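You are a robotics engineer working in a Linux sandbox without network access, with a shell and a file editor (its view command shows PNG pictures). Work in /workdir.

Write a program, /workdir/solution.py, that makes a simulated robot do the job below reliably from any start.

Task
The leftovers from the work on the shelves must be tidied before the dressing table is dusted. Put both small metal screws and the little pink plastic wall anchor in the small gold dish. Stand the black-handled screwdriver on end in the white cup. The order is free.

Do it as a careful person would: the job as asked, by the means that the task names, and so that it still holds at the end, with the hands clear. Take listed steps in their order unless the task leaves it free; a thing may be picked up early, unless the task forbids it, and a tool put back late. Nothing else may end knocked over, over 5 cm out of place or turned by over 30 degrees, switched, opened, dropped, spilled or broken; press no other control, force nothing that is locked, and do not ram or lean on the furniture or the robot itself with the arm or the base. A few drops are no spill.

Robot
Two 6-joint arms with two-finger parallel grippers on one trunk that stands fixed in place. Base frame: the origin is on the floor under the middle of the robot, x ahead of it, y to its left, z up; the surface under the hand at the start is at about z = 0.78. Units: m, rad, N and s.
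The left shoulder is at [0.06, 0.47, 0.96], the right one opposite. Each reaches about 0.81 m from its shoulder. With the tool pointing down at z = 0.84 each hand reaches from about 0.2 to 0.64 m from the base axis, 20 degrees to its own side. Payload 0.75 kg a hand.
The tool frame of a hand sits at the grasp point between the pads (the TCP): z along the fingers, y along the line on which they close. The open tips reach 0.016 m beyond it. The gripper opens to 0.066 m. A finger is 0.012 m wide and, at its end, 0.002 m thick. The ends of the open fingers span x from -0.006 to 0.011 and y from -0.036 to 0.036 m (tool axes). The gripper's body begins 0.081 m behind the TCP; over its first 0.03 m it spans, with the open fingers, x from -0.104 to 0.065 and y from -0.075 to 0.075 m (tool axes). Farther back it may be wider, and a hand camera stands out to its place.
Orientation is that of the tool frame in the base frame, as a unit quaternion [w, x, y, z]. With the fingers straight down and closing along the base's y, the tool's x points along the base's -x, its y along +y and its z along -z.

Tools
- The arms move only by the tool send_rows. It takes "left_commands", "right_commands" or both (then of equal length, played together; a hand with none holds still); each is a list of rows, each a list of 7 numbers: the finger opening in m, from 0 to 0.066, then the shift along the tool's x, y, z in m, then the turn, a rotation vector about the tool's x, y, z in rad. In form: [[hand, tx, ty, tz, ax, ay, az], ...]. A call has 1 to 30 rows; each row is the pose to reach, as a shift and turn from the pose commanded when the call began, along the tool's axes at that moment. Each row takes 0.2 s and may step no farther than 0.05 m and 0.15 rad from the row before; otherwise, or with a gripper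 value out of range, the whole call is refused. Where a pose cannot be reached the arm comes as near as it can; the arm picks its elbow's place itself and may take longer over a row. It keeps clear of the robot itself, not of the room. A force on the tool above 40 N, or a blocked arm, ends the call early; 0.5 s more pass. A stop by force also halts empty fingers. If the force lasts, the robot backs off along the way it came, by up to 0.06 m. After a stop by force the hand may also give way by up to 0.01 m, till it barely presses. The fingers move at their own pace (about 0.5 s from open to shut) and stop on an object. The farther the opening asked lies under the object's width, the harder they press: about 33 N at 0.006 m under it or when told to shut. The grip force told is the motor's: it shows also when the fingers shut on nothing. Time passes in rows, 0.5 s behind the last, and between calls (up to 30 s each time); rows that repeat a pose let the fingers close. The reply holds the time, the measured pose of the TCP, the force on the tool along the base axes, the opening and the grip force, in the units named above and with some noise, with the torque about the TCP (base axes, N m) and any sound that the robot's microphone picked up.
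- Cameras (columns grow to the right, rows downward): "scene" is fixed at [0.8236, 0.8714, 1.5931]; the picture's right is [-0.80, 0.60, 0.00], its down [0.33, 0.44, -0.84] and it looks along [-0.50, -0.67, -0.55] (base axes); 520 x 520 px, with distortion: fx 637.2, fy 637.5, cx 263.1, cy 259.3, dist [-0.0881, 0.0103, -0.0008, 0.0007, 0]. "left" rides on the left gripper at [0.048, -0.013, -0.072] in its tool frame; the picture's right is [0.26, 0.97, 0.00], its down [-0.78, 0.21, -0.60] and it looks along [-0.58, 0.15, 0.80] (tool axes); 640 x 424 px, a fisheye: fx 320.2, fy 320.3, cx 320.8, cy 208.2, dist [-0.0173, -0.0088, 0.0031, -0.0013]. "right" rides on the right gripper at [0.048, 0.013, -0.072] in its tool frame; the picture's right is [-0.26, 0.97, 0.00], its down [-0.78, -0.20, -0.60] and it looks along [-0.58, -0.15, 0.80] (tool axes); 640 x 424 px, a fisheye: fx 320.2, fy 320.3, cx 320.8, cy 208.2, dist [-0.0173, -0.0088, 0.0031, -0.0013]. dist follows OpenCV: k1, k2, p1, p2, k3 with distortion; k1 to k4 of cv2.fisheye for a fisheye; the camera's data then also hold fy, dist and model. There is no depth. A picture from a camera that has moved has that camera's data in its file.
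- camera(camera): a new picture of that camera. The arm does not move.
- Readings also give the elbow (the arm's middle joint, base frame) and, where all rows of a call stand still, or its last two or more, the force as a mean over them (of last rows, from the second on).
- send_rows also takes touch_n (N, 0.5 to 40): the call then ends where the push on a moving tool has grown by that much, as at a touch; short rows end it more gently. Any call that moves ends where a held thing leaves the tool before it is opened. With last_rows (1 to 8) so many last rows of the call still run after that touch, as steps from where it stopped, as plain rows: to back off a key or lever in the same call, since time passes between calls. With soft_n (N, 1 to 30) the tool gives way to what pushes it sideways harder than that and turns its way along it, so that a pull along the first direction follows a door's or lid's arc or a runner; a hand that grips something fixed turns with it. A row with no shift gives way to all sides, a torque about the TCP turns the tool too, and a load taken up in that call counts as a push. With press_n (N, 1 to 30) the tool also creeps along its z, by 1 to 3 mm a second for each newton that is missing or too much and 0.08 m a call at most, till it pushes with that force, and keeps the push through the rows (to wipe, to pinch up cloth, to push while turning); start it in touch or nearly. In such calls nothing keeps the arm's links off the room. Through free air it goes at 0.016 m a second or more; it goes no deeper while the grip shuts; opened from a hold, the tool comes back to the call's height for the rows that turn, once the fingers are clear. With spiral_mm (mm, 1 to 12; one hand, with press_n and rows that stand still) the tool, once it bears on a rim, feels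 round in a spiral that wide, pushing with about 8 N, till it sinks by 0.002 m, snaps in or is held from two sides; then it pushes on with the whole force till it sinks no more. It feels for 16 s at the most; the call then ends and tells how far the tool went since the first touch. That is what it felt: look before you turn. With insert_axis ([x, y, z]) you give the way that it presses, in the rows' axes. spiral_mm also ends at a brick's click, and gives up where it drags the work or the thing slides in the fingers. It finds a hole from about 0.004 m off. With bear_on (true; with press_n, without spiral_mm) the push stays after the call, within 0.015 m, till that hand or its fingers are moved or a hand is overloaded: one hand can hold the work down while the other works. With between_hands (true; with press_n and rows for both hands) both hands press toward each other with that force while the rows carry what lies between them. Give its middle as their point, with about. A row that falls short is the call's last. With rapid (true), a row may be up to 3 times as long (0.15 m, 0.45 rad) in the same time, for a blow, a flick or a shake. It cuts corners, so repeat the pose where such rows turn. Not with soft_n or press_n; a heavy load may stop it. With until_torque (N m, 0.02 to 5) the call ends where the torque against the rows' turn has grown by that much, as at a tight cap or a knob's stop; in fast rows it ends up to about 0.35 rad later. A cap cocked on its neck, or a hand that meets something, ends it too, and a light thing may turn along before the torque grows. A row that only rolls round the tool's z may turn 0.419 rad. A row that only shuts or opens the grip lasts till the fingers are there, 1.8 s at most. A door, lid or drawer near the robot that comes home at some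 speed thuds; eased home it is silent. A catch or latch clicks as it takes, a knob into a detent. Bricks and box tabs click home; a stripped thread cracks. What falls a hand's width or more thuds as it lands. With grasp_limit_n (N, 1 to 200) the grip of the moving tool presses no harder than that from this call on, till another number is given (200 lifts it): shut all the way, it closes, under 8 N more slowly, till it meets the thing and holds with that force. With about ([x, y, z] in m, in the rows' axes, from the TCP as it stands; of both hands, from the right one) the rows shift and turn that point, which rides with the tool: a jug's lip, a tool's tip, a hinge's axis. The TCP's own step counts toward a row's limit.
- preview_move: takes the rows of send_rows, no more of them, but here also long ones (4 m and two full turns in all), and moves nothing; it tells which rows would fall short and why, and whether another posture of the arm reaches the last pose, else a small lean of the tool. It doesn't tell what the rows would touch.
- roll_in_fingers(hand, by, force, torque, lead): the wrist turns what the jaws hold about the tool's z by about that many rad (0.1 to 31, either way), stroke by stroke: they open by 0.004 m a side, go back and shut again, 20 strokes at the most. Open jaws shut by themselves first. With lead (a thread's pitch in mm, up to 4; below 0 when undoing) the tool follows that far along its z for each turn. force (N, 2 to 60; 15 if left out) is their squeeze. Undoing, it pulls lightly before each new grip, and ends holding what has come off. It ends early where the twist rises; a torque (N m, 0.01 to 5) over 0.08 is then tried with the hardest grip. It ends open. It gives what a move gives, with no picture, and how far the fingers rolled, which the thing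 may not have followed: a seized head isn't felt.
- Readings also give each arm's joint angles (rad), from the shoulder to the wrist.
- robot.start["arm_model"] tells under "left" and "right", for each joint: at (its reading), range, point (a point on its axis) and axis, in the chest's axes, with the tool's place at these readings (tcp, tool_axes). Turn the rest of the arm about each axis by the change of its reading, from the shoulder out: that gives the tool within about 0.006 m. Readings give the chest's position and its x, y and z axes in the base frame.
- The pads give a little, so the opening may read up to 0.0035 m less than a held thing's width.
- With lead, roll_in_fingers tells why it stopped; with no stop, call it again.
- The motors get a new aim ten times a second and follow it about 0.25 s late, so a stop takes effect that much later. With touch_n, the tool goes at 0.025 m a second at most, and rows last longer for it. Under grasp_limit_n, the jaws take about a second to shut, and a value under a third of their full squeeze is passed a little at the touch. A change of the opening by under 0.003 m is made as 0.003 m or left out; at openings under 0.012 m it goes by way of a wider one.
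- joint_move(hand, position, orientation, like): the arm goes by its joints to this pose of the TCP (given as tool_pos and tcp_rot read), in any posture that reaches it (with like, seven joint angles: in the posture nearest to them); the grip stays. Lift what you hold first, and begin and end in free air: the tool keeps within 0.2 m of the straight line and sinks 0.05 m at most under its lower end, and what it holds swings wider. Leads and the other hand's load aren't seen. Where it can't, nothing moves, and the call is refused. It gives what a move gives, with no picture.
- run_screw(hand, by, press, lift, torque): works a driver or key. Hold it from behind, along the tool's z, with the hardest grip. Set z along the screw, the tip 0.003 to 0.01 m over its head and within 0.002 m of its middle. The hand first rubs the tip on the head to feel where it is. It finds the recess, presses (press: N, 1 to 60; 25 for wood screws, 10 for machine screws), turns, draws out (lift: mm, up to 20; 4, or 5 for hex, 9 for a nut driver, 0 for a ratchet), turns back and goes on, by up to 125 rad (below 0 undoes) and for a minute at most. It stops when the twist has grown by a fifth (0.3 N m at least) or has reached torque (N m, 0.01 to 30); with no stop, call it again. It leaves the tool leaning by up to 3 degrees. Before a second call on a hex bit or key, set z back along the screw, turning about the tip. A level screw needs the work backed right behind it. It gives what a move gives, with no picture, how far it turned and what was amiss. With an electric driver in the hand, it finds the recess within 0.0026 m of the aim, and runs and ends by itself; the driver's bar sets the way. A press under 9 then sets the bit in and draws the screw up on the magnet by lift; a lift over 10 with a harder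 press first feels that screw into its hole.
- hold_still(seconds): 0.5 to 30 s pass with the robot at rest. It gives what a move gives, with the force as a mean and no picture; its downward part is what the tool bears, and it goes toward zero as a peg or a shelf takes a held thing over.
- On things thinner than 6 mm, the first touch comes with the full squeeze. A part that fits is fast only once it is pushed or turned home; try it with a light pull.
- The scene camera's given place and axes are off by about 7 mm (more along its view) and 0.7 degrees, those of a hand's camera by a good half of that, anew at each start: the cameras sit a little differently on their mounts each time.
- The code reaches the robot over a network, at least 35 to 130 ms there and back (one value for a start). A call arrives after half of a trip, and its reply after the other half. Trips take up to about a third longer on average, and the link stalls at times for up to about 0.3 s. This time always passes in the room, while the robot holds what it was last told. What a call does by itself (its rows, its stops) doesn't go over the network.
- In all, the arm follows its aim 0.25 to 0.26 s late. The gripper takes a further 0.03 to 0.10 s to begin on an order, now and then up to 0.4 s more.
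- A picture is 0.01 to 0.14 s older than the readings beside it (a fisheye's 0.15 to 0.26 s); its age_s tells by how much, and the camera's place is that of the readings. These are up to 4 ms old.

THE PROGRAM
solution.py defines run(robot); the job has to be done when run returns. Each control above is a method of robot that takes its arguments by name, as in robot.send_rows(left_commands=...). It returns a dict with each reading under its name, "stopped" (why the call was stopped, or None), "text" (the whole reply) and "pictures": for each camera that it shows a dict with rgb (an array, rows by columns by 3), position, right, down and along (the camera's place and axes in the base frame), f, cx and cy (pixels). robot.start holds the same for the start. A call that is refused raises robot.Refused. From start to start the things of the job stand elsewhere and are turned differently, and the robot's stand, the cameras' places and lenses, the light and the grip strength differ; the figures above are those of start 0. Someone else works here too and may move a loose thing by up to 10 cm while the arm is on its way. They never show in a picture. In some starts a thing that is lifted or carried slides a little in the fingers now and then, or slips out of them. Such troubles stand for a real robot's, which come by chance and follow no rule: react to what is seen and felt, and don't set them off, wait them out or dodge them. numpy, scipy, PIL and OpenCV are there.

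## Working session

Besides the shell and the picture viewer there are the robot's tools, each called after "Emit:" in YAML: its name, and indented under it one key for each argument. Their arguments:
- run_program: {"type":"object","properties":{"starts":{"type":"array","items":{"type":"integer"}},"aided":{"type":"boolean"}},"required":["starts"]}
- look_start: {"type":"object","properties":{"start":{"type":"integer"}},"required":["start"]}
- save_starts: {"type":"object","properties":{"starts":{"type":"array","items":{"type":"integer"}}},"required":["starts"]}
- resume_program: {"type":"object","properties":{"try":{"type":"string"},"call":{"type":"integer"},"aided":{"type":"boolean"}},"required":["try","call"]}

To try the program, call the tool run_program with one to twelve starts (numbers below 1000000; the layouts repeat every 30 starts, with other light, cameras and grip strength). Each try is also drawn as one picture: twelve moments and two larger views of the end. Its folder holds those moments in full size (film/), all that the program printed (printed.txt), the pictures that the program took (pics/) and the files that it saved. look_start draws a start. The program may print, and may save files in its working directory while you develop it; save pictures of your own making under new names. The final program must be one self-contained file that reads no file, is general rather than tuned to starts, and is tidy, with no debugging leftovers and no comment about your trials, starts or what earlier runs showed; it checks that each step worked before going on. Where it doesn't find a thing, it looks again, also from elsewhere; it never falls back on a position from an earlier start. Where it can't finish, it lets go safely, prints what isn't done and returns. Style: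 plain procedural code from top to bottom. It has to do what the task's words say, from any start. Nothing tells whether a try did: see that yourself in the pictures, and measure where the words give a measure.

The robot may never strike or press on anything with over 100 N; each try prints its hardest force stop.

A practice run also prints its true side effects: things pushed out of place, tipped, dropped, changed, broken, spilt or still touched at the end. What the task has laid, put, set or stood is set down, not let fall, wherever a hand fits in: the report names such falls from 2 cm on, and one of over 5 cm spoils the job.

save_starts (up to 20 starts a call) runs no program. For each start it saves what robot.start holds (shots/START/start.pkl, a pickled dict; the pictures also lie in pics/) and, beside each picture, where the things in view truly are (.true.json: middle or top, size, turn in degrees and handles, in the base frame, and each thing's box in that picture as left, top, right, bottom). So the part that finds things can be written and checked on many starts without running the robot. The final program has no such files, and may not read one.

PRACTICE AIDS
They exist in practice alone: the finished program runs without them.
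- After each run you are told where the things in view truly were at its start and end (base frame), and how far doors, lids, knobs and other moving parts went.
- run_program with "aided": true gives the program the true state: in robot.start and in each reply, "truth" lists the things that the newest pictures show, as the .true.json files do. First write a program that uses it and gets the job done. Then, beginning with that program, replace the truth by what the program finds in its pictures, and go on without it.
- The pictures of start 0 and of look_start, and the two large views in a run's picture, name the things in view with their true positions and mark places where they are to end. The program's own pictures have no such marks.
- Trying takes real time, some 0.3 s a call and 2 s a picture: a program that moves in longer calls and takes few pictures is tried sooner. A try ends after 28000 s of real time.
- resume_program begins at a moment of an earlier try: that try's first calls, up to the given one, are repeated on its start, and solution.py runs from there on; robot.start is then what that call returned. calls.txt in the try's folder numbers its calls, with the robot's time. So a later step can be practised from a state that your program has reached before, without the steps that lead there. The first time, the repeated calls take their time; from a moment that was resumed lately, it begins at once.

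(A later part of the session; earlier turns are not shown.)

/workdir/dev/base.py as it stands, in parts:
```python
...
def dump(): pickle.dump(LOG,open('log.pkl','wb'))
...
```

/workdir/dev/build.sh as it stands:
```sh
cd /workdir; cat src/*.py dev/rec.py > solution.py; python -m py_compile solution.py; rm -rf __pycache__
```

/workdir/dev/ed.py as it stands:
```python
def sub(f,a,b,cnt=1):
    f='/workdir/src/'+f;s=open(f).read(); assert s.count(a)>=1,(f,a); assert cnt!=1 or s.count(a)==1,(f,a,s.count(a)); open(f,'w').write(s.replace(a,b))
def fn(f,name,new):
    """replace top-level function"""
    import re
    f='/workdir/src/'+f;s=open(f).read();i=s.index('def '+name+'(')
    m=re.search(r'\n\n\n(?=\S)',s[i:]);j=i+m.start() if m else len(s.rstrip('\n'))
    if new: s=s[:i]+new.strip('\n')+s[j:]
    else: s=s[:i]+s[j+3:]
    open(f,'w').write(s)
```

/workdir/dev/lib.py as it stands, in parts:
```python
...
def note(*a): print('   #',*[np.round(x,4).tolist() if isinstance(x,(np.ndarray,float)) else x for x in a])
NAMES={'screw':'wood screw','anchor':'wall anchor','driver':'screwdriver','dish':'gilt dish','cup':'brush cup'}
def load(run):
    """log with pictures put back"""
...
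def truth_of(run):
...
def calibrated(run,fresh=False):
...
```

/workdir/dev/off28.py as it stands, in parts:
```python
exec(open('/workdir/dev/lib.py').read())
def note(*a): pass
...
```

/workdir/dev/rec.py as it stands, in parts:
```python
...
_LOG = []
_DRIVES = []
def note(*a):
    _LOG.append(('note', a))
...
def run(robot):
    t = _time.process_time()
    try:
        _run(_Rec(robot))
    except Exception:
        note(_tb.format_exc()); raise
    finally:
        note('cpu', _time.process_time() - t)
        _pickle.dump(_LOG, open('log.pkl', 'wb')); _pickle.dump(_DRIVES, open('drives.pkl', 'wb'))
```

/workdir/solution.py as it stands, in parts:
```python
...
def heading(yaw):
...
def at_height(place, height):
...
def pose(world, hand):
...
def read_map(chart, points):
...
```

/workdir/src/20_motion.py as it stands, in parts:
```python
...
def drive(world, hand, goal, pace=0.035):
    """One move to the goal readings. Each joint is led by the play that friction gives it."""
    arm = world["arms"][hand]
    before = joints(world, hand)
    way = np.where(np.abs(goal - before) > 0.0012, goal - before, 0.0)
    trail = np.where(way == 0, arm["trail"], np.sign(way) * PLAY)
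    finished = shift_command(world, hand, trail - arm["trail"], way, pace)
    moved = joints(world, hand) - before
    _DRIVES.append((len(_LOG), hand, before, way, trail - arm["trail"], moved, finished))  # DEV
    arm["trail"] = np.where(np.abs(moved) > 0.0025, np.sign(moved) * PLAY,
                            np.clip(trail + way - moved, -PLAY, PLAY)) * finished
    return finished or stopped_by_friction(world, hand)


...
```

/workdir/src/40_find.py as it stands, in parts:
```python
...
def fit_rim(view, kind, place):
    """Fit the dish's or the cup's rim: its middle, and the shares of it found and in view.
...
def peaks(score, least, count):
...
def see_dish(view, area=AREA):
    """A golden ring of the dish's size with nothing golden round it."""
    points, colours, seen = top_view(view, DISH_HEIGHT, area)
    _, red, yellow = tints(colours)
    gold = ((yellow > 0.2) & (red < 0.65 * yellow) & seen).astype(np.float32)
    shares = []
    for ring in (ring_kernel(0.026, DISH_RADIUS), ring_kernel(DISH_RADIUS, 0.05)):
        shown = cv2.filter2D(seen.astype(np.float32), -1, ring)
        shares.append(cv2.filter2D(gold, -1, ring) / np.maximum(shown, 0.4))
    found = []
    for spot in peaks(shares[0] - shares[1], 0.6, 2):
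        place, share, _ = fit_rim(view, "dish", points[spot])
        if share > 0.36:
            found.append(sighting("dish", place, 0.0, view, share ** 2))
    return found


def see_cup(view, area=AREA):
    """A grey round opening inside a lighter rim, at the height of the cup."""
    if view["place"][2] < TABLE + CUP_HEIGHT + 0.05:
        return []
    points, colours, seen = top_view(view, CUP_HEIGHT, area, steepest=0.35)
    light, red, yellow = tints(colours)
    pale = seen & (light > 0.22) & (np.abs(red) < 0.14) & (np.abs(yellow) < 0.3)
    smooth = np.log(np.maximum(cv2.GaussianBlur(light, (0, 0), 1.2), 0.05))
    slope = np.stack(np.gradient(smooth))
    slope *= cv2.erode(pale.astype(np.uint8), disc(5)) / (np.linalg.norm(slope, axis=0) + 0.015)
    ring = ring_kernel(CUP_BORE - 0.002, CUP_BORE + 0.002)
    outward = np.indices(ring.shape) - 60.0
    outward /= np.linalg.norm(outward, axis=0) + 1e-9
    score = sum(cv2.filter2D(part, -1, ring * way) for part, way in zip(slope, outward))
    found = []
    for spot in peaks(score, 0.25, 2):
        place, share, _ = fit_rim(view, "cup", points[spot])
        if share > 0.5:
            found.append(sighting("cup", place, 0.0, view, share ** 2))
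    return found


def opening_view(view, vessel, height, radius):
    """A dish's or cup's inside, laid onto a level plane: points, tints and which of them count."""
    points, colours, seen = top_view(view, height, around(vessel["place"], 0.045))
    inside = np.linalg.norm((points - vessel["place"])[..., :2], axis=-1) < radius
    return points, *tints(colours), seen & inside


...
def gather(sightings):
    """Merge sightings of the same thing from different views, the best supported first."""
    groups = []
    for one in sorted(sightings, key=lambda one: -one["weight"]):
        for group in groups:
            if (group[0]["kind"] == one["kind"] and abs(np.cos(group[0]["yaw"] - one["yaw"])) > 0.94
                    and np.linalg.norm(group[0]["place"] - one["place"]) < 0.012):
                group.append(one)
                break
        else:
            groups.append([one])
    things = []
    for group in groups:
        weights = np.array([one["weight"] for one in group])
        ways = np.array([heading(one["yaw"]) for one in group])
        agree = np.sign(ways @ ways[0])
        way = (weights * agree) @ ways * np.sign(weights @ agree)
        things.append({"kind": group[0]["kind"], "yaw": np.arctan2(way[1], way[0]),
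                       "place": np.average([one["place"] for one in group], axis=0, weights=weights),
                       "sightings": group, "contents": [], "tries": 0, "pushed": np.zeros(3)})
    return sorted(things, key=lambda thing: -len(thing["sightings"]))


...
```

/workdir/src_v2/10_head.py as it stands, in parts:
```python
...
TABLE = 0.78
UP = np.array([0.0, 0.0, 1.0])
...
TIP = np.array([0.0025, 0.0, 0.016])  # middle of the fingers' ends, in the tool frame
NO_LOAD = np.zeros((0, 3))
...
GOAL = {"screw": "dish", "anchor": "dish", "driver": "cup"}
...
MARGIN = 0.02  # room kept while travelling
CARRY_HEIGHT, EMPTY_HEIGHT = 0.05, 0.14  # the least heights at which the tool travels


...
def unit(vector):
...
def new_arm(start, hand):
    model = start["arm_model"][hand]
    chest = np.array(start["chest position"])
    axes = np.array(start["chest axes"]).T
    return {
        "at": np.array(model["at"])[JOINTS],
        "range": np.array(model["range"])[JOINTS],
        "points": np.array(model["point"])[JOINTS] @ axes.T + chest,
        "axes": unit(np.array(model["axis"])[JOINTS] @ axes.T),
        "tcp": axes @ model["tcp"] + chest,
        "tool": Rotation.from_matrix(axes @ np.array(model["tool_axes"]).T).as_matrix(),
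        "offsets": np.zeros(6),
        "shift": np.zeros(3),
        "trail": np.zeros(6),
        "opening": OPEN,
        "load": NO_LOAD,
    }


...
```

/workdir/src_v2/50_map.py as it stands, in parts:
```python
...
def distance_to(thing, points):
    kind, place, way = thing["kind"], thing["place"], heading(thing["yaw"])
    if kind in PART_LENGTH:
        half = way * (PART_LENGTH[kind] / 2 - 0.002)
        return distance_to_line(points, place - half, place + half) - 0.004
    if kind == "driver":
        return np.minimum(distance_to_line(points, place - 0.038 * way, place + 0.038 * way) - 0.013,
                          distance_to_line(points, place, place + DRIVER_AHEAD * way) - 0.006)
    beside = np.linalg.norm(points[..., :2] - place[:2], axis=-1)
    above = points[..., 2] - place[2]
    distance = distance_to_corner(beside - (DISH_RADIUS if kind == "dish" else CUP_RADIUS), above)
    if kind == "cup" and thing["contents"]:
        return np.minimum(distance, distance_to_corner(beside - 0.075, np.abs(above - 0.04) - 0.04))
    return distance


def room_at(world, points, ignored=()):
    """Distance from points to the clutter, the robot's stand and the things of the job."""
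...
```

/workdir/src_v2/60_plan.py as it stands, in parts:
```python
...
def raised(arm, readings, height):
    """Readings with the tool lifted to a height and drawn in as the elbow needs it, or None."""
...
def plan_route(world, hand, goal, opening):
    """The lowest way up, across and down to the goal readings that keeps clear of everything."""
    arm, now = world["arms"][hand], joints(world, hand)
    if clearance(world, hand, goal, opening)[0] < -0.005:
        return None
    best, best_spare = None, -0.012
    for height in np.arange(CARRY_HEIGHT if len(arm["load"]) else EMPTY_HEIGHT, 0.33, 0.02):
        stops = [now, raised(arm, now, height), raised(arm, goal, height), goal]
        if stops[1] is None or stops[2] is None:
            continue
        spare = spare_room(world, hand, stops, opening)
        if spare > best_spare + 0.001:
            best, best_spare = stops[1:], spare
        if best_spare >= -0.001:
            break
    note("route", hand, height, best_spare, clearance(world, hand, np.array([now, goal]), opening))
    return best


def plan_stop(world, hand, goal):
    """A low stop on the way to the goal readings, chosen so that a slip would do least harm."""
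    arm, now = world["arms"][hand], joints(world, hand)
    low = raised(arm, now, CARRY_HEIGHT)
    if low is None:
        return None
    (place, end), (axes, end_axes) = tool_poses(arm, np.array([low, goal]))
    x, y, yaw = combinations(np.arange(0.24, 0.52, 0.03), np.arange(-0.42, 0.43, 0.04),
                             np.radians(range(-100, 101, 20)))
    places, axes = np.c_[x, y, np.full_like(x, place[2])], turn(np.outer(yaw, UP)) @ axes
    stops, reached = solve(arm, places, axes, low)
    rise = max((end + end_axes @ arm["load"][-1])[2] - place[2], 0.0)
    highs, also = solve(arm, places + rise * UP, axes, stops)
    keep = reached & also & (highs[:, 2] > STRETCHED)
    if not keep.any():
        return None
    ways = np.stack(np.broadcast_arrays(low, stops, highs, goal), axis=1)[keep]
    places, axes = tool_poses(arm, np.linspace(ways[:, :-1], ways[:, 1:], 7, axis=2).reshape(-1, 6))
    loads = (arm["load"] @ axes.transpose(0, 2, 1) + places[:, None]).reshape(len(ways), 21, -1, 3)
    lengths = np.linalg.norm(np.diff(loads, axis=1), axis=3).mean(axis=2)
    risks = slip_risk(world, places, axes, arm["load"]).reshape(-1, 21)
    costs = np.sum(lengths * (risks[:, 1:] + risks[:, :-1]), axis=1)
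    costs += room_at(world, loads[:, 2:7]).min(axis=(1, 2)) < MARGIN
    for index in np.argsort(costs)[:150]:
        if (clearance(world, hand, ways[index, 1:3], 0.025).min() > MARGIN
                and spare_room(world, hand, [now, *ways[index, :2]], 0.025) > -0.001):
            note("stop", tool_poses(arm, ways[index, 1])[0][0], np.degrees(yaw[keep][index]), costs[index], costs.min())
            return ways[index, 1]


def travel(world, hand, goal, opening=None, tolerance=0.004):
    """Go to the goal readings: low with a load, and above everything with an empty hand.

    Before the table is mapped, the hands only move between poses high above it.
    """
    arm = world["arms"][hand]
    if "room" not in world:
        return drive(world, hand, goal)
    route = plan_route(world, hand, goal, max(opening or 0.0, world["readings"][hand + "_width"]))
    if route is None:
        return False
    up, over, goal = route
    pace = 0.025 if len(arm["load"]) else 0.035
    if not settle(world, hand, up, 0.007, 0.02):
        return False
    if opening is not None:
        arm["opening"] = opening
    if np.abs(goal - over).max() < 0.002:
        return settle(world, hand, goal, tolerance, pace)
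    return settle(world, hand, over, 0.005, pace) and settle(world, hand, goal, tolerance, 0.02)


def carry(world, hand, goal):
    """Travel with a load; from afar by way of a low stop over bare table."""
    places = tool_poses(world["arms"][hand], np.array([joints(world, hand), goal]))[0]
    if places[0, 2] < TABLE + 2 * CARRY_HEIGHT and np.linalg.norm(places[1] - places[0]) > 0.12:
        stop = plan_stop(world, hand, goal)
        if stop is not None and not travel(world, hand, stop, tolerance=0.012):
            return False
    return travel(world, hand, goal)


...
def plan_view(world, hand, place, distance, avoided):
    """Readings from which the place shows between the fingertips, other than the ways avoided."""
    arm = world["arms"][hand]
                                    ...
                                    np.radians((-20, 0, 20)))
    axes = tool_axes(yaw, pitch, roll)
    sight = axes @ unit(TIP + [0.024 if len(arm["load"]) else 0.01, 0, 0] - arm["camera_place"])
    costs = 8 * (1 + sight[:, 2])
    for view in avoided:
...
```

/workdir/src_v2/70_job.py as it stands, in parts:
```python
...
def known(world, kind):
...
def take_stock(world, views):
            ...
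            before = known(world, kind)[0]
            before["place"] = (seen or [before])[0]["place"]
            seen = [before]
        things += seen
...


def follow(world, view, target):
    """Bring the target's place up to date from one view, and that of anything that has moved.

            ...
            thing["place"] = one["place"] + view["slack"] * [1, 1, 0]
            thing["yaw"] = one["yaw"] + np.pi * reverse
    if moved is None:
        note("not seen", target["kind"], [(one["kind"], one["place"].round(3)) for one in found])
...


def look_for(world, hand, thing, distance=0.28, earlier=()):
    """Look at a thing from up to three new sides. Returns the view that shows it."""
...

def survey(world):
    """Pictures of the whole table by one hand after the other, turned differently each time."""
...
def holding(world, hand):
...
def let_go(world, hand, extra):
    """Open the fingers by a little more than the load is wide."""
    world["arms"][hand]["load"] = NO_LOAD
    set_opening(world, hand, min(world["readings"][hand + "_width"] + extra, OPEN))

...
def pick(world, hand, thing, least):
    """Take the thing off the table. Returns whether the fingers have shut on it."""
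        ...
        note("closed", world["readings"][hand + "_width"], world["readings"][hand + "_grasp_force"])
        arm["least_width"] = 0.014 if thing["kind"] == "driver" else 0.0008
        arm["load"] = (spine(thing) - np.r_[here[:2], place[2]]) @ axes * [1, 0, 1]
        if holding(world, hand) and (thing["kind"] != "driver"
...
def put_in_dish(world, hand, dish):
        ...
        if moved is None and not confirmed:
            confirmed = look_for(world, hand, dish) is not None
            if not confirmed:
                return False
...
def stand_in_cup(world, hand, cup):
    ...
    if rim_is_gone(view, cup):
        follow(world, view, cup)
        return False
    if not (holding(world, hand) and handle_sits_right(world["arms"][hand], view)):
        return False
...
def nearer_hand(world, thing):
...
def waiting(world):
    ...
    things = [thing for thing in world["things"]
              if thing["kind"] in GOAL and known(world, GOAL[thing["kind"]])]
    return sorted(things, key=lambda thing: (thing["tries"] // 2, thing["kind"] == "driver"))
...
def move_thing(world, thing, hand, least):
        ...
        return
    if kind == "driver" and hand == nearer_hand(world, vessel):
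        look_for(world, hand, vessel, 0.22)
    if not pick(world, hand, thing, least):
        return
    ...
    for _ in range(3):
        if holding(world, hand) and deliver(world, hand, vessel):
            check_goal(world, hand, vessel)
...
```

```bash
cd /workdir; awk '$1>=201 && $1<=226' runs/018_start108/notes.txt | grep -v 'choice' | cut -c1-200;  python dev/off8.py 018_start108 right 211-224 2>&1 | grep '^[0-9]' | cut -c1-200; cat > dev/play.py <<'EOF'
import glob,pickle,sys,numpy as np
np.set_printoptions(precision=1,suppress=True,linewidth=200)
PLAY=np.array([0.002, 0.017, 0.0065, 0.002, 0.0025, 0.002])
for d in sorted(glob.glob('/workdir/runs/'+sys.argv[1]+'*')):
    D=pickle.load(open(d+'/drives.pkl','rb'));out=[]
    for hand in('left','right'):
        X=[x for x in D if x[1]==hand and x[6]]
        way,lead,moved=(np.array([x[k] for x in X]) for k in(3,4,5))
        over=(moved-way)*np.sign(way);rev=np.abs(lead)>1.5*PLAY;small=np.abs(way).max(1,keepdims=True)<0.06
        out.append(str(np.array([np.median(over[(rev&small)[:,j],j])*1000 for j in range(6)]))+str(np.array([np.std(over[(rev&small)[:,j],j])*1000 for j in (1,2)])))
    print(d[-8:],*out)
EOF
python dev/play.py 018 2>/dev/null
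```

```text
201 follow dish True [0.3379 0.2732 0.804 ] [ 1.3  1.6 -0.2] 0.0
201 dish areas 327 174 2451
201 line 84
201 line 83
201 line 4
201 grasp right driver [ 0. 20. -9.] -0.02
201 ==== driver right
201 route left 0.14 0.066 [0.086  0.1616]
201 settled left 0 0.0
203 settled left 1 1.5641
203 route right 0.14 0.0773 [0.1618 0.0973]
203 settled right 0 0.0
204 settled right 1 11.5643
206 follow cup True [ 0.3487 -0.206   0.885 ] [-0.2 -0.7  0.3] 0.0
206 grasp right driver [ 0. 20. -9.] -0.02
206 route right 0.14 0.0099 [0.0921 0.0299]
206 settled right 0 0.0
207 settled right 1 2.2105
208 settled right 1 0.8162
210 follow driver True [ 0.4707 -0.1225  0.7915] [ 0.4 -5.   0.2] 359.7
212 settled right 2 1.2116
213 settled right 1 1.3052
220 STOPPED send_rows stopped in row 2 (right hand): the force on the tool passed its limit at 40 N (the readings are from after the stop); the commanded pose is now the measured one
220 touch [-0.1, 0.8, -1.5, -3.5, -0.6, -1.1, 0.7] [0.0, 3.0, 1.7, 4.0, 2.7, 5.6, 11.2, 2.3]
221 at grasp [-0.1  0.3  2.9]
222 closed 0.0226 29.9
224 handle 1.0 0.16398095
225 cup plan [270.  20.] [0.4267 0.0968 2.1547 1.2016 0.8768 1.244 ]
225 stop [ 0.42 -0.1   0.83] 0.0 0.0725 0.0725
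225 route right 0.05 0.003 [0.0199 0.0308]
226 settled right 1 0.4969
211 send_rows t 293.3 n 5 p [ 0.461 -0.095  0.818] q [ 0.857  0.969  0.867 -0.326  1.489  2.409] F [21.4, 25.1, -4.1] w 0.042 None
212 send_rows t 294.4 n 2 p [ 0.464 -0.095  0.825] q [ 0.853  0.969  0.845 -0.326  1.506  2.398] F [13.2, 16.4, -5.1] w 0.042 None
213 send_rows t 295.6 n 3 p [ 0.466 -0.103  0.809] q [ 0.84   0.962  0.913 -0.33   1.438  2.403] F [18.0, 22.2, -4.8] w 0.042 None
214 send_rows t 296.5 n 2 p [ 0.467 -0.103  0.809] q [ 0.838  0.962  0.913 -0.33   1.435  2.403] F [-7.2, -6.4, 3.0] w 0.042 None
215 send_rows t 297.4 n 2 p [ 0.47  -0.103  0.809] q [ 0.836  0.969  0.897 -0.332  1.443  2.407] F [-18.3, -20.6, 1.7] w 0.042 None
216 send_rows t 298.4 n 2 p [ 0.469 -0.104  0.808] q [ 0.836  0.97   0.901 -0.332  1.445  2.405] F [2.4, 4.0, 4.0] w 0.042 None
217 send_rows t 299.4 n 2 p [ 0.467 -0.105  0.804] q [ 0.838  0.976  0.902 -0.332  1.445  2.403] F [-7.8, -8.4, 2.7] w 0.042 None
218 send_rows t 300.3 n 2 p [ 0.467 -0.103  0.804] q [ 0.84   0.977  0.902 -0.332  1.442  2.407] F [-9.0, -11.7, 5.6] w 0.042 None
219 send_rows t 301.3 n 2 p [ 0.467 -0.104  0.802] q [ 0.841  0.974  0.913 -0.339  1.431  2.407] F [12.7, 15.3, 11.2] w 0.0424 None
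220 send_rows t 302.6 n 2 p [ 0.467 -0.103  0.803] q [ 0.841  0.977  0.904 -0.335  1.438  2.396] F [-2.7, -1.5, 2.3] w 0.0424 stopped in row 2 (right hand): the force on the tool passed 
221 send_rows t 303.5 n 2 p [ 0.467 -0.103  0.804] q [ 0.841  0.977  0.902 -0.335  1.438  2.396] F [-0.5, -0.8, -0.4] w 0.042 None
222 send_rows t 304.9 n 3 p [ 0.467 -0.103  0.804] q [ 0.841  0.977  0.902 -0.335  1.438  2.398] F [-2.7, -2.6, -0.2] w 0.0226 None
223 hold_still t 305.9 n None p [ 0.467 -0.103  0.804] q [ 0.841  0.977  0.902 -0.335  1.438  2.398] F [-1.9, -3.5, 0.2] w 0.0226 None
224 camera 256_right.png
start106 [-0.7 -3.4 -1.7 -0.9 -4.5  0.1][7.4 5.9] [  0.4 -20.2   0.3  -0.8  -0.1   2.1][0.  1.8]
start107 [-0.3 -1.1  1.6  0.7 -0.2 -1.9][3.9 4. ] [-1.5 -0.5  1.2 -1.7 -1.4 -2.5][4.2 7.7]
start108 [-1.5 -3.7  1.3  0.5 -2.5 -2.9][7.3 6.7] [-2.3 -4.  -1.8  1.2 -1.6  2.9][4.2 8.4]
start109 [ 0.8 -7.8 -1.5  2.8 -1.1  0.6][5.6 2.6] [-0.8  nan  1.8 -2.2 -1.1  2.5][nan 1.7]
start110 [-2.4 -7.7  0.5  0.1  0.4 -1.8][4.2 4.7] [-0.7 -2.2 -1.1  0.9 -0.4 -1.3][0.  2.9]
start111 [-2.  -3.9  2.9  1.6 -0.8  0. ][3.2 4.3] [-1.2 -3.4  2.5  0.5 -1.2  1.1][1.7 3.3]
start112 [-1.3 -4.  -1.4 -0.8  0.2 -1.6][2.6 2.5] [-1.8 -6.5 -5.5 -1.1 -0.3 -2.3][8.7 2.4]
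start113 [ 0.  -4.5  0.1  1.  -0.5  1.3][4.6 4.2] [-1.4 -6.4 -1.6  1.1 -0.8  1. ][4.3 8. ]
start114 [-1.4 -4.3  1.8 -0.5 -4.4 -1.2][4.2 7.3] [-1.7 -2.  -1.8  0.5  3.7 -2.6][0.  1.7]
start115 [-1.4 -3.7 -0.3  0.2  0.4 -2.8][4.7 5.9] [-0.9 -3.5  0.5  0.8  1.  -0.1][7.4 5.1]
start116 [ 0.8 -3.4 -1.4  0.8 -1.9 -3.3][2.5 4.3] [-2.3 -3.5 -1.6 -0.1 -3.5  0.6][2.7 4.1]
start117 [-1.5 -4.3  0.7 -0.1 -1.6  0.9][3.5 3.4] [-1.1 -3.   1.2 -2.2 -0.8 -3.3][0.8 3. ]
```

```bash
cd /workdir; python - <<'EOF'
exec(open('dev/ed.py').read())
sub('20_motion.py','''    _DRIVES.append((len(_LOG), hand, before, way, trail - arm["trail"], moved, finished))  # DEV
''','')
s=open('/workdir/dev/rec.py').read()
s=s.replace("_DRIVES = []\n","").replace("; _pickle.dump(_DRIVES, open('drives.pkl', 'wb'))","")
open('/workdir/dev/rec.py','w').write(s)
sub('10_head.py','''CARRY_HEIGHT, EMPTY_HEIGHT = 0.05, 0.14  # the least heights at which the tool travels
''','''LOW, HIGH = 0.05, 0.14  # travelling heights: with a small part, and clear of the cup's top
DOUBT = 0.1  # how far a dish or cup may be from its place while it is not seen there
''')
sub('10_head.py','''        "load": NO_LOAD,
''','''        "load": NO_LOAD,
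        "height": HIGH,
''')
sub('60_plan.py','''np.arange(CARRY_HEIGHT if len(arm["load"]) else EMPTY_HEIGHT, 0.33, 0.02)''','''np.arange(arm["height"], 0.33, 0.02)''')
sub('60_plan.py','''    low = raised(arm, now, CARRY_HEIGHT)''','''    low = raised(arm, now, arm["height"])''')
sub('60_plan.py','''    costs += room_at(world, loads[:, 2:7]).min(axis=(1, 2)) < MARGIN
''','''    beneath = loads[:, 2:7] * [1, 1, 0] + (TABLE + 0.04) * UP
    costs += room_at(world, beneath).min(axis=(1, 2)) < MARGIN
''')
sub('60_plan.py','''places[0, 2] < TABLE + 2 * CARRY_HEIGHT and''','''places[0, 2] < TABLE + 2 * LOW and''')
sub('60_plan.py','''    """Go to the goal readings: low with a load, and above everything with an empty hand.
''','''    """Go to the goal readings by a route that keeps clear of everything.
''')
sub('60_plan.py','''    """Readings from which the place shows between the fingertips, other than the ways avoided."""''','''    """Readings from which the place shows clear of fingers and load, other than the ways avoided."""''')
sub('60_plan.py','''    sight = axes @ unit(TIP + [0.024 if len(arm["load"]) else 0.01, 0, 0] - arm["camera_place"])
''','''    past = [0.03, -0.045 * np.sign(arm["camera_place"][1]), 0] if len(arm["load"]) else [0.01, 0, 0]
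    sight = axes @ unit(TIP + past - arm["camera_place"])
''')
sub('50_map.py','''    beside = np.linalg.norm(points[..., :2] - place[:2], axis=-1)
''','''    beside = np.linalg.norm(points[..., :2] - place[:2], axis=-1) - thing["doubt"]
''')
sub('40_find.py','''                       "sightings": group, "contents": [], "tries": 0, "pushed": np.zeros(3)})''','''                       "sightings": group, "contents": [], "tries": 0, "doubt": 0.0,
                       "pushed": np.zeros(3)})''')
sub('70_job.py','''            before["place"] = (seen or [before])[0]["place"]
''','''            before.update(place=(seen or [before])[0]["place"], doubt=0.0)
''')
sub('70_job.py','''            thing["yaw"] = one["yaw"] + np.pi * reverse
''','''            thing.update(yaw=one["yaw"] + np.pi * reverse, doubt=0.0)
''')
sub('70_job.py','''def survey(world):''','''def find_again(world, hand, vessel, distance=0.28):
    """Look for the dish or the cup. Until it shows, the hands keep well away from its old place."""
    vessel["doubt"] = DOUBT
    return look_for(world, hand, vessel, distance) is not None


def survey(world):''')
sub('70_job.py','''    world["arms"][hand]["load"] = NO_LOAD
''','''    world["arms"][hand].update(load=NO_LOAD, height=HIGH)
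''')
sub('70_job.py','''        arm["least_width"] = 0.014 if thing["kind"] == "driver" else 0.0008
''','''        arm["least_width"], arm["height"] = (0.014, HIGH) if thing["kind"] == "driver" else (0.0008, LOW)
''')
sub('70_job.py','''            confirmed = look_for(world, hand, dish) is not None
''','''            confirmed = find_again(world, hand, dish)
''')
sub('70_job.py','''        follow(world, view, cup)
        return False
''','''        if follow(world, view, cup) is None:
            find_again(world, hand, cup)
        return False
''')
sub('70_job.py','''              if thing["kind"] in GOAL and known(world, GOAL[thing["kind"]])]''','''              if any(not vessel["doubt"] for vessel in known(world, GOAL.get(thing["kind"])))]''')
sub('70_job.py','''    if kind == "driver" and hand == nearer_hand(world, vessel):
        look_for(world, hand, vessel, 0.22)
    if not pick(world, hand, thing, least):''','''    if kind == "driver" and hand == nearer_hand(world, vessel):
        find_again(world, hand, vessel, 0.22)
    if vessel["doubt"] or not pick(world, hand, thing, least):''')
sub('70_job.py','''        if holding(world, hand) and deliver(world, hand, vessel):''','''        if holding(world, hand) and not vessel["doubt"] and deliver(world, hand, vessel):''')
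EOF
cat > dev/off29.py <<'EOF'
exec(open('/workdir/dev/lib.py').read())
def note(*a): pass
src=open('/workdir/src/40_find.py').read()
i=src.index('def see_cup');j=src.index('def opening_view')
exec(src[i:j].replace('place, share, _ =','place, share, shown =').replace('if share > 0.5:','if share > 0.25:').replace('view, share ** 2))','view, share ** 2)); found[-1].update(share=share,shown=shown,score=score[spot])').replace('peaks(score, 0.25, 2)','peaks(score, 0.15, 2)'))
R=[]
for run in sys.argv[1:]:
    w,V,L=calibrated(run);T=truth_of(run);c=np.array([t['centre'] for t in T if t['name']=='brush cup'][0])
    for v in V[:16]:
        for s in see_cup(v):
            R.append((run,v['call'],np.linalg.norm((s['place']-c)[:2]),s['share'],s['shown'],s['score'],*s['place'][:2]))
pickle.dump(R,open('/workdir/dev/cupset_%s.pkl'%sys.argv[1],'wb'))
EOF
(python dev/off29.py $(cd runs; ls -d 017*) &  python dev/off29.py $(cd runs; ls -d 018*); wait); python - <<'EOF'
import pickle,glob,numpy as np
R=sum([pickle.load(open(f,'rb')) for f in glob.glob('/workdir/dev/cupset_*.pkl')],[])
A=np.array([r[2:] for r in R]);e,sh,sw,sc=A[:,:4].T
for name,m in (('now',(sh>0.5)&(sc>0.25)),('b',((sh>0.5)|(sh>0.33)&(sh>0.85*sw))&(sc>0.25)),('c',((sh>0.5)|(sh>0.33)&(sh>0.85*sw))&(sc>0.15)),('d',((sh>0.5)|(sh>0.3)&(sh>0.75*sw))&(sc>0.2)),('e',(sh>0.4)&(sc>0.25))):
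    print(name,'true',(m&(e<0.012)).sum(),'near',(m&(e>=0.012)&(e<0.16)).sum(),'far',(m&(e>=0.16)).sum(), 'least per run',min(sum(1 for r,k,x in zip(R,m,e) if r[0]==run and k and x<0.012) for run in set(r[0] for r in R)))
EOF
```

```text
now true 112 near 0 far 14 least per run 2
b true 121 near 0 far 14 least per run 3
c true 121 near 0 far 14 least per run 3
d true 121 near 0 far 14 least per run 3
e true 120 near 11 far 213 least per run 3
```

```bash
cd /workdir; python - <<'EOF'
import pickle,glob,numpy as np
R=sum([pickle.load(open(f,'rb')) for f in glob.glob('/workdir/dev/cupset_*.pkl')],[])
for r in sorted(R):
    e,sh,sw,sc=r[2:6]
    if e>0.012 and (sh>0.5 or sh>0.33 and sh>0.85*sw) and sc>0.25: print(r[0],r[1],np.round(r[2:],2))
exec(open('dev/ed.py').read())
sub('40_find.py','''        place, share, _ = fit_rim(view, "cup", points[spot])
        if share > 0.5:''','''        place, share, shown = fit_rim(view, "cup", points[spot])
        if share > np.clip(0.85 * shown, 0.33, 0.5):''')
EOF
sh dev/build.sh
```

```text
017_start100 22 [ 0.33  0.57  1.    0.43  0.53 -0.01]
017_start100 22 [0.47 0.53 1.   0.48 0.58 0.12]
017_start103 22 [0.49 0.51 1.   0.55 0.58 0.18]
017_start103 47 [ 0.35  0.51  1.    0.71  0.59 -0.03]
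017_start105 50 [0.44 0.53 0.99 0.35 0.59 0.1 ]
017_start95 32 [ 0.35  0.54  1.    0.47  0.65 -0.  ]
017_start99 22 [0.5  0.53 1.   0.47 0.59 0.11]
017_start99 47 [ 0.35  0.53  1.    0.61  0.59 -0.1 ]
018_start108 22 [0.44 0.54 1.   0.51 0.58 0.16]
018_start109 22 [0.49 0.51 1.   0.56 0.61 0.14]
018_start113 32 [ 0.36  0.53  1.    0.48  0.65 -0.  ]
018_start115 22 [0.43 0.53 1.   0.49 0.62 0.11]
018_start115 47 [ 0.31  0.53  1.    0.59  0.62 -0.12]
018_start117 4 [0.62 0.56 1.   0.48 0.66 0.41]
```

```bash
cd /workdir; python - <<'EOF'
import pickle,glob,numpy as np
R=sum([pickle.load(open(f,'rb')) for f in glob.glob('/workdir/dev/cupset_*.pkl')],[])
A=np.array([r[2:] for r in R]);e,sh,sw,sc=A[:,:4].T
print(np.sort((sh/sw)[e<0.012])[:12].round(2)); print(np.sort((sh/sw)[(e>0.012)&(sh>0.3)])[-8:].round(2))
exec(open('dev/ed.py').read())
sub('40_find.py','''share > np.clip(0.85 * shown, 0.33, 0.5):''','''share > max(0.7 * shown, 0.33):''')
EOF
sh dev/build.sh; cat dev/force_drop.py
```

```text
[0.65 0.65 0.76 0.76 0.76 0.82 0.83 0.85 0.86 0.95 0.96 0.97]
[0.57 0.57 0.59 0.6  0.6  0.62 0.63 0.64]
# forced drops at the rim and on the driver's way
_rng=np.random.default_rng(int(_time.time()*1000)%100000)
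_put=put_in_dish;_did=set()
def put_in_dish(world,hand,dish):
    k=sum(world['done'].values())
    if k in _did or k==1: return _put(world,hand,dish)
    _did.add(k)
    plan=plan_dish(world,hand,dish);arm=world['arms'][hand]
    p,R=(v[0] for v in tool_poses(arm,plan[0]));here=pose(world,hand)[0]
    u=unit((here-dish['place'])*[1,1,0]);mid=(R@arm['load'].mean(axis=0))*[1,1,0]
    p=np.r_[dish['place'][:2],p[2]]+u*_rng.uniform(0.04,0.047)-mid
    carry(world,hand,solve(arm,p,R,plan[0])[0][0]);note('FORCED drop',holding(world,hand))
    set_opening(world,hand,0.02);set_opening(world,hand,0.0);return False
_st=stand_in_cup
def stand_in_cup(world,hand,cup):
    if 'd' in _did: return _st(world,hand,cup)
    _did.add('d');goal=plan_cup(world,hand,cup)[0];stop=plan_stop(world,hand,goal)
    if stop is not None: travel(world,hand,stop,tolerance=0.012)
    up,over,goal=plan_route(world,hand,goal,0.023);settle(world,hand,up,0.007,0.02);f=_rng.uniform(0.2,0.85)
    settle(world,hand,up+f*(over-up),0.007,0.025);note('FORCED drop',f)
    set_opening(world,hand,0.05);set_opening(world,hand,0.0);return False
```

```bash
cd /workdir; cat > dev/false_belief.py <<'EOF'
# the vessel is believed to be elsewhere after a pick
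_rng=np.random.default_rng(int(_time.time()*1000)%100000)
_pick=pick;_did=set()
def pick(world,hand,thing,least):
    ok=_pick(world,hand,thing,least)
    key=GOAL[thing['kind']]
    if ok and key not in _did:
        _did.add(key);v=known(world,key)[0]
        for _ in range(200):
            p=v['place']+_rng.uniform(0.05,0.1)*heading(np.array(_rng.uniform(0,6.28)))
            q=at_height(p,0.01)[None]
            if read_map(world['bare'],q)[0]>0.045 and room_at(world,q,[v])[0]>0.045 and np.linalg.norm((p-pose(world,hand)[0])[:2])>0.09 and 0.25<p[0]<0.48: break
        note('FALSE',key,np.round((p-v['place'])*1000));v['place']=p
    return ok
EOF
cat src/*.py dev/rec.py dev/false_belief.py > solution.py; python -m py_compile solution.py; rm -rf __pycache__
```

```text
(no output)
```

Emit:
run_program:
  starts: [106,107,109,110,111,116]
  aided: true

```text
start 106: the program ran to its end; ended at 505 s after 355 calls; force stops 0; side effects: none; picture: runs/020_start106/film.png
truly, at the start (base frame, m): wood screw middle [0.333, 0.085, 0.784], turned 98.0 degrees; gilt dish middle [0.415, 0.258, 0.792], turned -52.0 degrees; wood screw middle [0.383, 0.075, 0.784], turned -105.0 degrees; wall anchor middle [0.412, -0.09, 0.783], turned -65.0 degrees; screwdriver middle [0.454, -0.006, 0.79], turned -85.0 degrees; brush cup middle [0.475, -0.235, 0.833], turned 143.0 degrees; polish cap middle [0.58, -0.03, 0.821], turned 90.0 degrees; lipstick cap middle [0.59, 0.13, 0.83], turned 90.0 degrees; lipstick middle [0.59, 0.13, 0.814], turned 90.0 degrees; nail polish middle [0.58, -0.03, 0.805], turned 90.0 degrees; makeup brush middle [0.64, -0.12, 0.796], turned -180.0 degrees; lipstick cap middle [0.64, 0.05, 0.83], turned 90.0 degrees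; makeup brush middle [0.64, -0.18, 0.796], turned 176.0 degrees
truly, at the end (base frame, m): wood screw middle [0.402, 0.259, 0.788], turned 94.0 degrees; gilt dish middle [0.415, 0.258, 0.792], turned -52.0 degrees; wood screw middle [0.426, 0.254, 0.788], turned -104.0 degrees; wall anchor middle [0.413, 0.259, 0.787], turned -105.0 degrees; screwdriver middle [0.48, -0.245, 0.861], turned 100.0 degrees; brush cup middle [0.478, -0.234, 0.833], turned 143.0 degrees
truly, parts that move: middle table drawer slides from 0 (shut) to 330 (open) mm: 0 at the start, 0 to 0 on the way, 0 at the end; left table drawer slides from 0 (shut) to 330 (open) mm: 0 at the start, 0 to 0 on the way, 0 at the end; soap pump slides from 0 (shut) to 13 (open) mm: -0 at the start, -0 to -0 on the way, -0 at the end

start 107: the program ran to its end; ended at 326 s after 238 calls; force stops 0; side effects: none; picture: runs/020_start107/film.png
truly, at the start (base frame, m): wood screw middle [0.259, 0.097, 0.784], turned 135.0 degrees; gilt dish middle [0.341, 0.226, 0.792], turned 123.0 degrees; wood screw middle [0.487, 0.078, 0.784], turned -141.0 degrees; wall anchor middle [0.287, -0.031, 0.783], turned -4.0 degrees; screwdriver middle [0.403, 0.016, 0.79], turned 80.0 degrees; brush cup middle [0.408, -0.16, 0.833], turned -53.0 degrees; lipstick cap middle [0.54, 0.18, 0.83], turned 90.0 degrees; polish cap middle [0.53, 0.02, 0.821], turned 90.0 degrees; lipstick middle [0.54, 0.18, 0.814], turned 90.0 degrees; lipstick cap middle [0.59, 0.1, 0.83], turned 90.0 degrees; nail polish middle [0.53, 0.02, 0.805], turned 90.0 degrees; lipstick middle [0.59, 0.1, 0.814], turned 90.0 degrees; makeup brush middle [0.59, -0.07, 0.796], turned -180.0 degrees; makeup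 brush middle [0.59, -0.13, 0.796], turned 176.0 degrees; lipstick cap middle [0.65, 0.21, 0.83], turned 90.0 degrees; polish cap middle [0.62, 0.0, 0.821], turned 110.0 degrees
truly, at the end (base frame, m): wood screw middle [0.331, 0.225, 0.788], turned 97.0 degrees; gilt dish middle [0.341, 0.226, 0.792], turned 123.0 degrees; wood screw middle [0.353, 0.225, 0.788], turned -92.0 degrees; wall anchor middle [0.341, 0.226, 0.787], turned 87.0 degrees; screwdriver middle [0.404, -0.15, 0.862], turned -71.0 degrees; brush cup middle [0.408, -0.16, 0.833], turned -53.0 degrees; bead bracelet middle [0.283, 0.853, 0.99], turned 90.0 degrees
truly, parts that move: middle table drawer slides from 0 (shut) to 330 (open) mm: 0 at the start, 0 to 0 on the way, 0 at the end; powder compact lid turns from 0 (shut) to 115 (open) degrees: -0 at the start, -0 to -0 on the way, -0 at the end; soap pump slides from 0 (shut) to 13 (open) mm: -0 at the start, -0 to -0 on the way, -0 at the end

start 109: the program ran to its end; ended at 558 s after 397 calls; force stops 0; side effects: none; picture: runs/020_start109/film.png
truly, at the start (base frame, m): wood screw middle [0.314, 0.035, 0.784], turned 95.0 degrees; gilt dish middle [0.341, 0.248, 0.792], turned 137.0 degrees; wood screw middle [0.474, 0.087, 0.784], turned 23.0 degrees; wall anchor middle [0.46, 0.128, 0.783], turned -17.0 degrees; screwdriver middle [0.433, -0.11, 0.79], turned -14.0 degrees; brush cup middle [0.398, -0.298, 0.833], turned 138.0 degrees; polish cap middle [0.58, -0.03, 0.821], turned 90.0 degrees; lipstick cap middle [0.59, 0.13, 0.83], turned 90.0 degrees; nail polish middle [0.58, -0.03, 0.805], turned 90.0 degrees; lipstick middle [0.59, 0.13, 0.814], turned 90.0 degrees; makeup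 brush middle [0.64, -0.12, 0.796], turned -180.0 degrees; lipstick cap middle [0.64, 0.05, 0.83], turned 90.0 degrees; makeup brush middle [0.64, -0.18, 0.796], turned 176.0 degrees; middle table drawer middle [0.469, -0.051, 0.671], slid to 0.0 (shut 0.0, open 0.33)
truly, at the end (base frame, m): wood screw middle [0.331, 0.259, 0.787], turned 47.0 degrees; gilt dish middle [0.34, 0.249, 0.792], turned 137.0 degrees; wood screw middle [0.349, 0.24, 0.788], turned 35.0 degrees; wall anchor middle [0.338, 0.25, 0.787], turned 29.0 degrees; screwdriver middle [0.446, -0.468, 0.79], turned -45.0 degrees; brush cup middle [0.398, -0.298, 0.833], turned 138.0 degrees
truly, parts that move: middle table drawer slides from 0 (shut) to 330 (open) mm: 0 at the start, 0 to 0 on the way, 0 at the end; soap pump slides from 0 (shut) to 13 (open) mm: -0 at the start, -0 to -0 on the way, -0 at the end; glass cleaner trigger turns from 0 (shut) to 20 (open) degrees: -0 at the start, -0 to -0 on the way, -0 at the end
Not done: 1 x driver not seen in the cup.

start 110: the program ran to its end; ended at 334 s after 234 calls; force stops 0; side effects: none; picture: runs/020_start110/film.png
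truly, at the start (base frame, m): wood screw middle [0.391, 0.167, 0.784], turned -67.0 degrees; gilt dish middle [0.46, 0.297, 0.792], turned -41.0 degrees; wood screw middle [0.488, 0.194, 0.784], turned -23.0 degrees; wall anchor middle [0.289, 0.141, 0.783], turned 2.0 degrees; screwdriver middle [0.283, -0.047, 0.79], turned -168.0 degrees; brush cup middle [0.261, -0.26, 0.833], turned 151.0 degrees; polish cap middle [0.53, -0.03, 0.821], turned 90.0 degrees; lipstick cap middle [0.54, 0.13, 0.83], turned 90.0 degrees; nail polish middle [0.53, -0.03, 0.805], turned 90.0 degrees; lipstick middle [0.54, 0.13, 0.814], turned 90.0 degrees; makeup brush middle [0.59, -0.12, 0.796], turned -180.0 degrees; lipstick cap middle [0.59, 0.05, 0.83], turned 90.0 degrees; makeup brush middle [0.59, -0.18, 0.796], turned 176.0 degrees; polish cap middle [0.62, -0.05, 0.821], turned 110.0 degrees; lipstick middle [0.59, 0.05, 0.814], turned 90.0 degrees; middle table drawer middle [0.419, -0.051, 0.671], slid to 0.0 (shut 0.0, open 0.33)
truly, at the end (base frame, m): wood screw middle [0.459, 0.289, 0.788], turned 0.0 degrees; gilt dish middle [0.46, 0.297, 0.792], turned -41.0 degrees; wood screw middle [0.458, 0.31, 0.788], turned 14.0 degrees; wall anchor middle [0.461, 0.297, 0.787], turned 12.0 degrees; screwdriver middle [0.265, -0.27, 0.862], turned 100.0 degrees; brush cup middle [0.261, -0.26, 0.833], turned 151.0 degrees
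truly, parts that move: middle table drawer slides from 0 (shut) to 330 (open) mm: 0 at the start, 0 to 0 on the way, 0 at the end; glass cleaner trigger turns from 0 (shut) to 20 (open) degrees: -0 at the start, -0 to -0 on the way, -0 at the end; left table drawer slides from 0 (shut) to 330 (open) mm: 0 at the start, 0 to 0 on the way, 0 at the end; soap pump slides from 0 (shut) to 13 (open) mm: -0 at the start, -0 to -0 on the way, -0 at the end; powder compact lid turns from 0 (shut) to 115 (open) degrees: -0 at the start, -0 to -0 on the way, -0 at the end

start 111: the program ran to its end; ended at 302 s after 233 calls; force stops 0; side effects: none; picture: runs/020_start111/film.png
truly, at the start (base frame, m): wood screw middle [0.284, 0.12, 0.784], turned -154.0 degrees; gilt dish middle [0.29, 0.291, 0.792], turned 91.0 degrees; wood screw middle [0.491, 0.244, 0.784], turned 45.0 degrees; wall anchor middle [0.438, 0.055, 0.783], turned -11.0 degrees; screwdriver middle [0.472, -0.209, 0.79], turned -88.0 degrees; brush cup middle [0.359, -0.073, 0.833], turned 131.0 degrees; lipstick cap middle [0.54, 0.18, 0.83], turned 90.0 degrees; polish cap middle [0.53, 0.02, 0.821], turned 90.0 degrees; lipstick middle [0.54, 0.18, 0.814], turned 90.0 degrees; nail polish middle [0.53, 0.02, 0.805], turned 90.0 degrees; lipstick cap middle [0.59, 0.1, 0.83], turned 90.0 degrees; makeup brush middle [0.59, -0.07, 0.796], turned -180.0 degrees; makeup brush middle [0.59, -0.13, 0.796], turned 176.0 degrees; lipstick middle [0.59, 0.1, 0.814], turned 90.0 degrees; polish cap middle [0.62, 0.0, 0.821], turned 110.0 degrees; lipstick cap middle [0.65, 0.21, 0.83], turned 90.0 degrees
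truly, at the end (base frame, m): wood screw middle [0.288, 0.302, 0.788], turned -177.0 degrees; gilt dish middle [0.29, 0.291, 0.792], turned 91.0 degrees; wood screw middle [0.288, 0.281, 0.788], turned -13.0 degrees; wall anchor middle [0.291, 0.291, 0.787], turned -15.0 degrees; screwdriver middle [0.357, -0.063, 0.861], turned -84.0 degrees; brush cup middle [0.359, -0.073, 0.833], turned 131.0 degrees; bead bracelet middle [0.283, 0.853, 0.99], turned 90.0 degrees
truly, parts that move: middle table drawer slides from 0 (shut) to 330 (open) mm: 0 at the start, 0 to 0 on the way, 0 at the end; glass cleaner trigger turns from 0 (shut) to 20 (open) degrees: -0 at the start, -0 to -0 on the way, -0 at the end; soap pump slides from 0 (shut) to 13 (open) mm: -0 at the start, -0 to -0 on the way, -0 at the end

start 116: the program ran to its end; ended at 361 s after 281 calls; force stops 0; side effects: none; picture: runs/020_start116/film.png
truly, at the start (base frame, m): wood screw middle [0.336, 0.016, 0.784], turned 96.0 degrees; gilt dish middle [0.384, 0.224, 0.792], turned 28.0 degrees; wood screw middle [0.423, 0.083, 0.784], turned 91.0 degrees; wall anchor middle [0.288, 0.089, 0.783], turned 103.0 degrees; screwdriver middle [0.285, -0.134, 0.79], turned 179.0 degrees; brush cup middle [0.443, -0.372, 0.833], turned 13.0 degrees; polish cap middle [0.53, -0.08, 0.821], turned 90.0 degrees; makeup brush middle [0.59, -0.23, 0.796], turned 176.0 degrees; makeup brush middle [0.59, -0.17, 0.796], turned -180.0 degrees; nail polish middle [0.53, -0.08, 0.805], turned 90.0 degrees; lipstick cap middle [0.54, 0.08, 0.83], turned 90.0 degrees; polish cap middle [0.62, -0.1, 0.821], turned 110.0 degrees; lipstick middle [0.54, 0.08, 0.814], turned 90.0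 degrees; nail polish middle [0.62, -0.1, 0.805], turned 110.0 degrees; lipstick cap middle [0.59, 0.0, 0.83], turned 90.0 degrees; lipstick middle [0.59, 0.0, 0.814], turned 90.0 degrees
truly, at the end (base frame, m): wood screw middle [0.392, 0.23, 0.788], turned 121.0 degrees; gilt dish middle [0.384, 0.224, 0.792], turned 27.0 degrees; wood screw middle [0.372, 0.216, 0.787], turned 137.0 degrees; wall anchor middle [0.384, 0.222, 0.787], turned 121.0 degrees; screwdriver middle [0.444, -0.382, 0.861], turned 87.0 degrees; brush cup middle [0.443, -0.372, 0.833], turned 13.0 degrees; cotton scrap middle [0.569, 0.52, 0.784], turned 90.0 degrees
truly, parts that move: middle table drawer slides from 0 (shut) to 330 (open) mm: 0 at the start, 0 to 0 on the way, 0 at the end; soap pump slides from 0 (shut) to 13 (open) mm: -0 at the start, -0 to -0 on the way, -0 at the end
```

```bash
cd /workdir; sh dev/build.sh; grep -c FALSE solution.py; python dev/brief.py 020 | cut -c1-420
```

```text
0
020_start106 50 stock d9 c8 d9 s7 s6 a6 
  50 SCREW LEFT g0,0,0,0.0 w0.0024 71 FALSE dish [-23. -72. 0.] 76 unseen dish 79 MOVED dish T [21.4, 72.5] r0.38/0.38/1 D139/0 
  95 SCREW LEFT g0,0,0,0.0 w0.0024 r0.46/0.46/1 D286/0 
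  130 ANCHOR LEFT g0,24,0,0.0 w0.0058 r0.36/0.40/2 D308/154 
  166 DRIVER RIGHT g0,-20,-5,-0.004 185 settled right 6 6.8049 
  186 DRIVER RIGHT g0,-20,-5,-0.004 dz2.3 w0.0228 h1.00/0.22 216 FALSE cup [-88. 13. 0.] r0.00/0.12/0 h1.00/0.16 in-5.5 248 MOVED cup T [89.6, -11.5] C0 C0 301 stock d9 c8 d5 
  301 DRIVER RIGHT g0,30,0,-0.012 w0.0228 h1.00/0.20 r0.36/0.36/2 h1.00/0.17 in-4.2 C543 
020_start107 50 stock d9 c5 d6 s10 s6 a9 
  50 SCREW LEFT g180,-16,0,0.0 w0.0022 81 FALSE dish [52. 14. 0.] 86 MOVED dish T [-51.2, -13.7] r0.35/0.36/1 D124/0 
  104 SCREW LEFT g0,-8,0,0.0 w0.0026 r0.44/0.44/0 D249/0 
  137 ANCHOR LEFT g0,0,0,0.0 w0.0058 r0.44/0.49/0 D263/150 
  171 DRIVER RIGHT g0,0,0,-0.004 dz2.7 w0.0218 h1.00/0.15 194 FALSE cup [-58. -52. 0.] r0.00/0.31/0 200 unseen cup 203 MOVED cup T [57.6, 54.0] r0.38/0.38/1 h1.00/0.13 in-2.9 C673 
020_start109 50 stock d8 c4 d6 s8 s7 a6 
  50 SCREW LEFT g0,0,0,0.0 w0.0026 72 FALSE dish [71. 10. 0.] 77 MOVED dish T [-69.5, -10.2] r0.42/0.43/1 D144/0 
  93 SCREW LEFT g180,0,0,0.0 98 unseen screw 102 MOVED screw T [46.3, 24.7] g180,0,0,0.0 w0.0026 r0.43/0.43/1 D283/0 
  139 ANCHOR LEFT g0,0,0,0.0 w0.0058 r0.42/0.44/1 D372/155 
  172 DRIVER RIGHT g0,30,0,-0.012 w0.0227 h1.00/0.20 196 FALSE cup [-78. -19. 0.] r0.00/0.28/0 h1.00/0.13 in-4.7 225 MOVED cup T [78.5, 20.1] C0 C0 278 stock d8 c4 C0 C0 334 stock d8 c4 C0 C0 390 stock d8 c4 C0 C0 Not done: 1 x driver not seen in the cup.
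020_start110 50 stock d9 c3 d8 s9 s4 a7 
  50 SCREW LEFT g0,0,0,0.0 w0.0025 76 FALSE dish [-52. 42. 0.] 81 MOVED dish T [51.4, -39.7] r0.50/0.50/0 D151/0 
  96 SCREW LEFT g0,0,0,0.0 w0.0025 r0.46/0.46/1 D300/0 
  137 ANCHOR LEFT g0,0,0,0.0 w0.0059 r0.46/0.50/1 D353/180 
  171 DRIVER RIGHT g0,15,0,-0.012 w0.0227 h1.00/0.16 200 FALSE cup [ 50. -48. 0.] r0.00/0.56/3 206 MOVED cup T [-49.4, 47.7] r0.56/0.56/1 h1.00/0.16 in-3.7 C604 
020_start111 50 stock d4 c6 d6 s9 s4 a7 
  50 SCREW LEFT g0,-8,0,0.0 w0.0025 77 FALSE dish [96. 7. 0.] 81 unseen dish 84 MOVED dish T [-94.8, -7.1] r0.38/0.38/0 D148/0 
  99 SCREW LEFT g0,0,0,0.0 w0.0025 r0.32/0.32/1 D300/0 
  134 ANCHOR LEFT g0,8,0,0.0 w0.0058 r0.33/0.36/0 D325/157 
  171 DRIVER RIGHT g0,-5,-9,-0.004 w0.0223 h1.00/0.22 194 FALSE cup [ 21. -46. 0.] r0.00/0.31/0 200 MOVED cup T [-22.1, 46.8] r0.35/0.36/0 h1.00/0.14 in-7.3 C614 
020_start116 50 stock d8 c3 d5 s9 s8 a8 
  50 SCREW LEFT g0,0,0,0.0 w0.0024 76 FALSE dish [76. 5. 0.] 81 MOVED dish T [-74.0, -1.8] r0.43/0.43/1 D102/0 
  97 SCREW LEFT g0,0,0,0.0 w0.0024 r0.43/0.43/1 D233/0 
  134 ANCHOR LEFT g0,0,0,0.0 w0.0056 r0.44/0.44/1 D245/155 
  167 DRIVER RIGHT g0,30,0,-0.012 dz2.2 w0.0228 h1.00/0.22 190 FALSE cup [-1. 73. 0.] 191 SLIP dropF 197 MOVED driver T [3.9, -6.8] 
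  197 DRIVER RIGHT 200 MOVED cup T [1.2, -71.3] g0,30,0,-0.012 w0.0228 h1.00/0.20 222 SLIP dropF 
  228 DRIVER RIGHT g0,30,0,-0.012 w0.0228 h1.00/0.19 r0.32/0.32/0 h1.00/0.16 in-4.4 C658 
```

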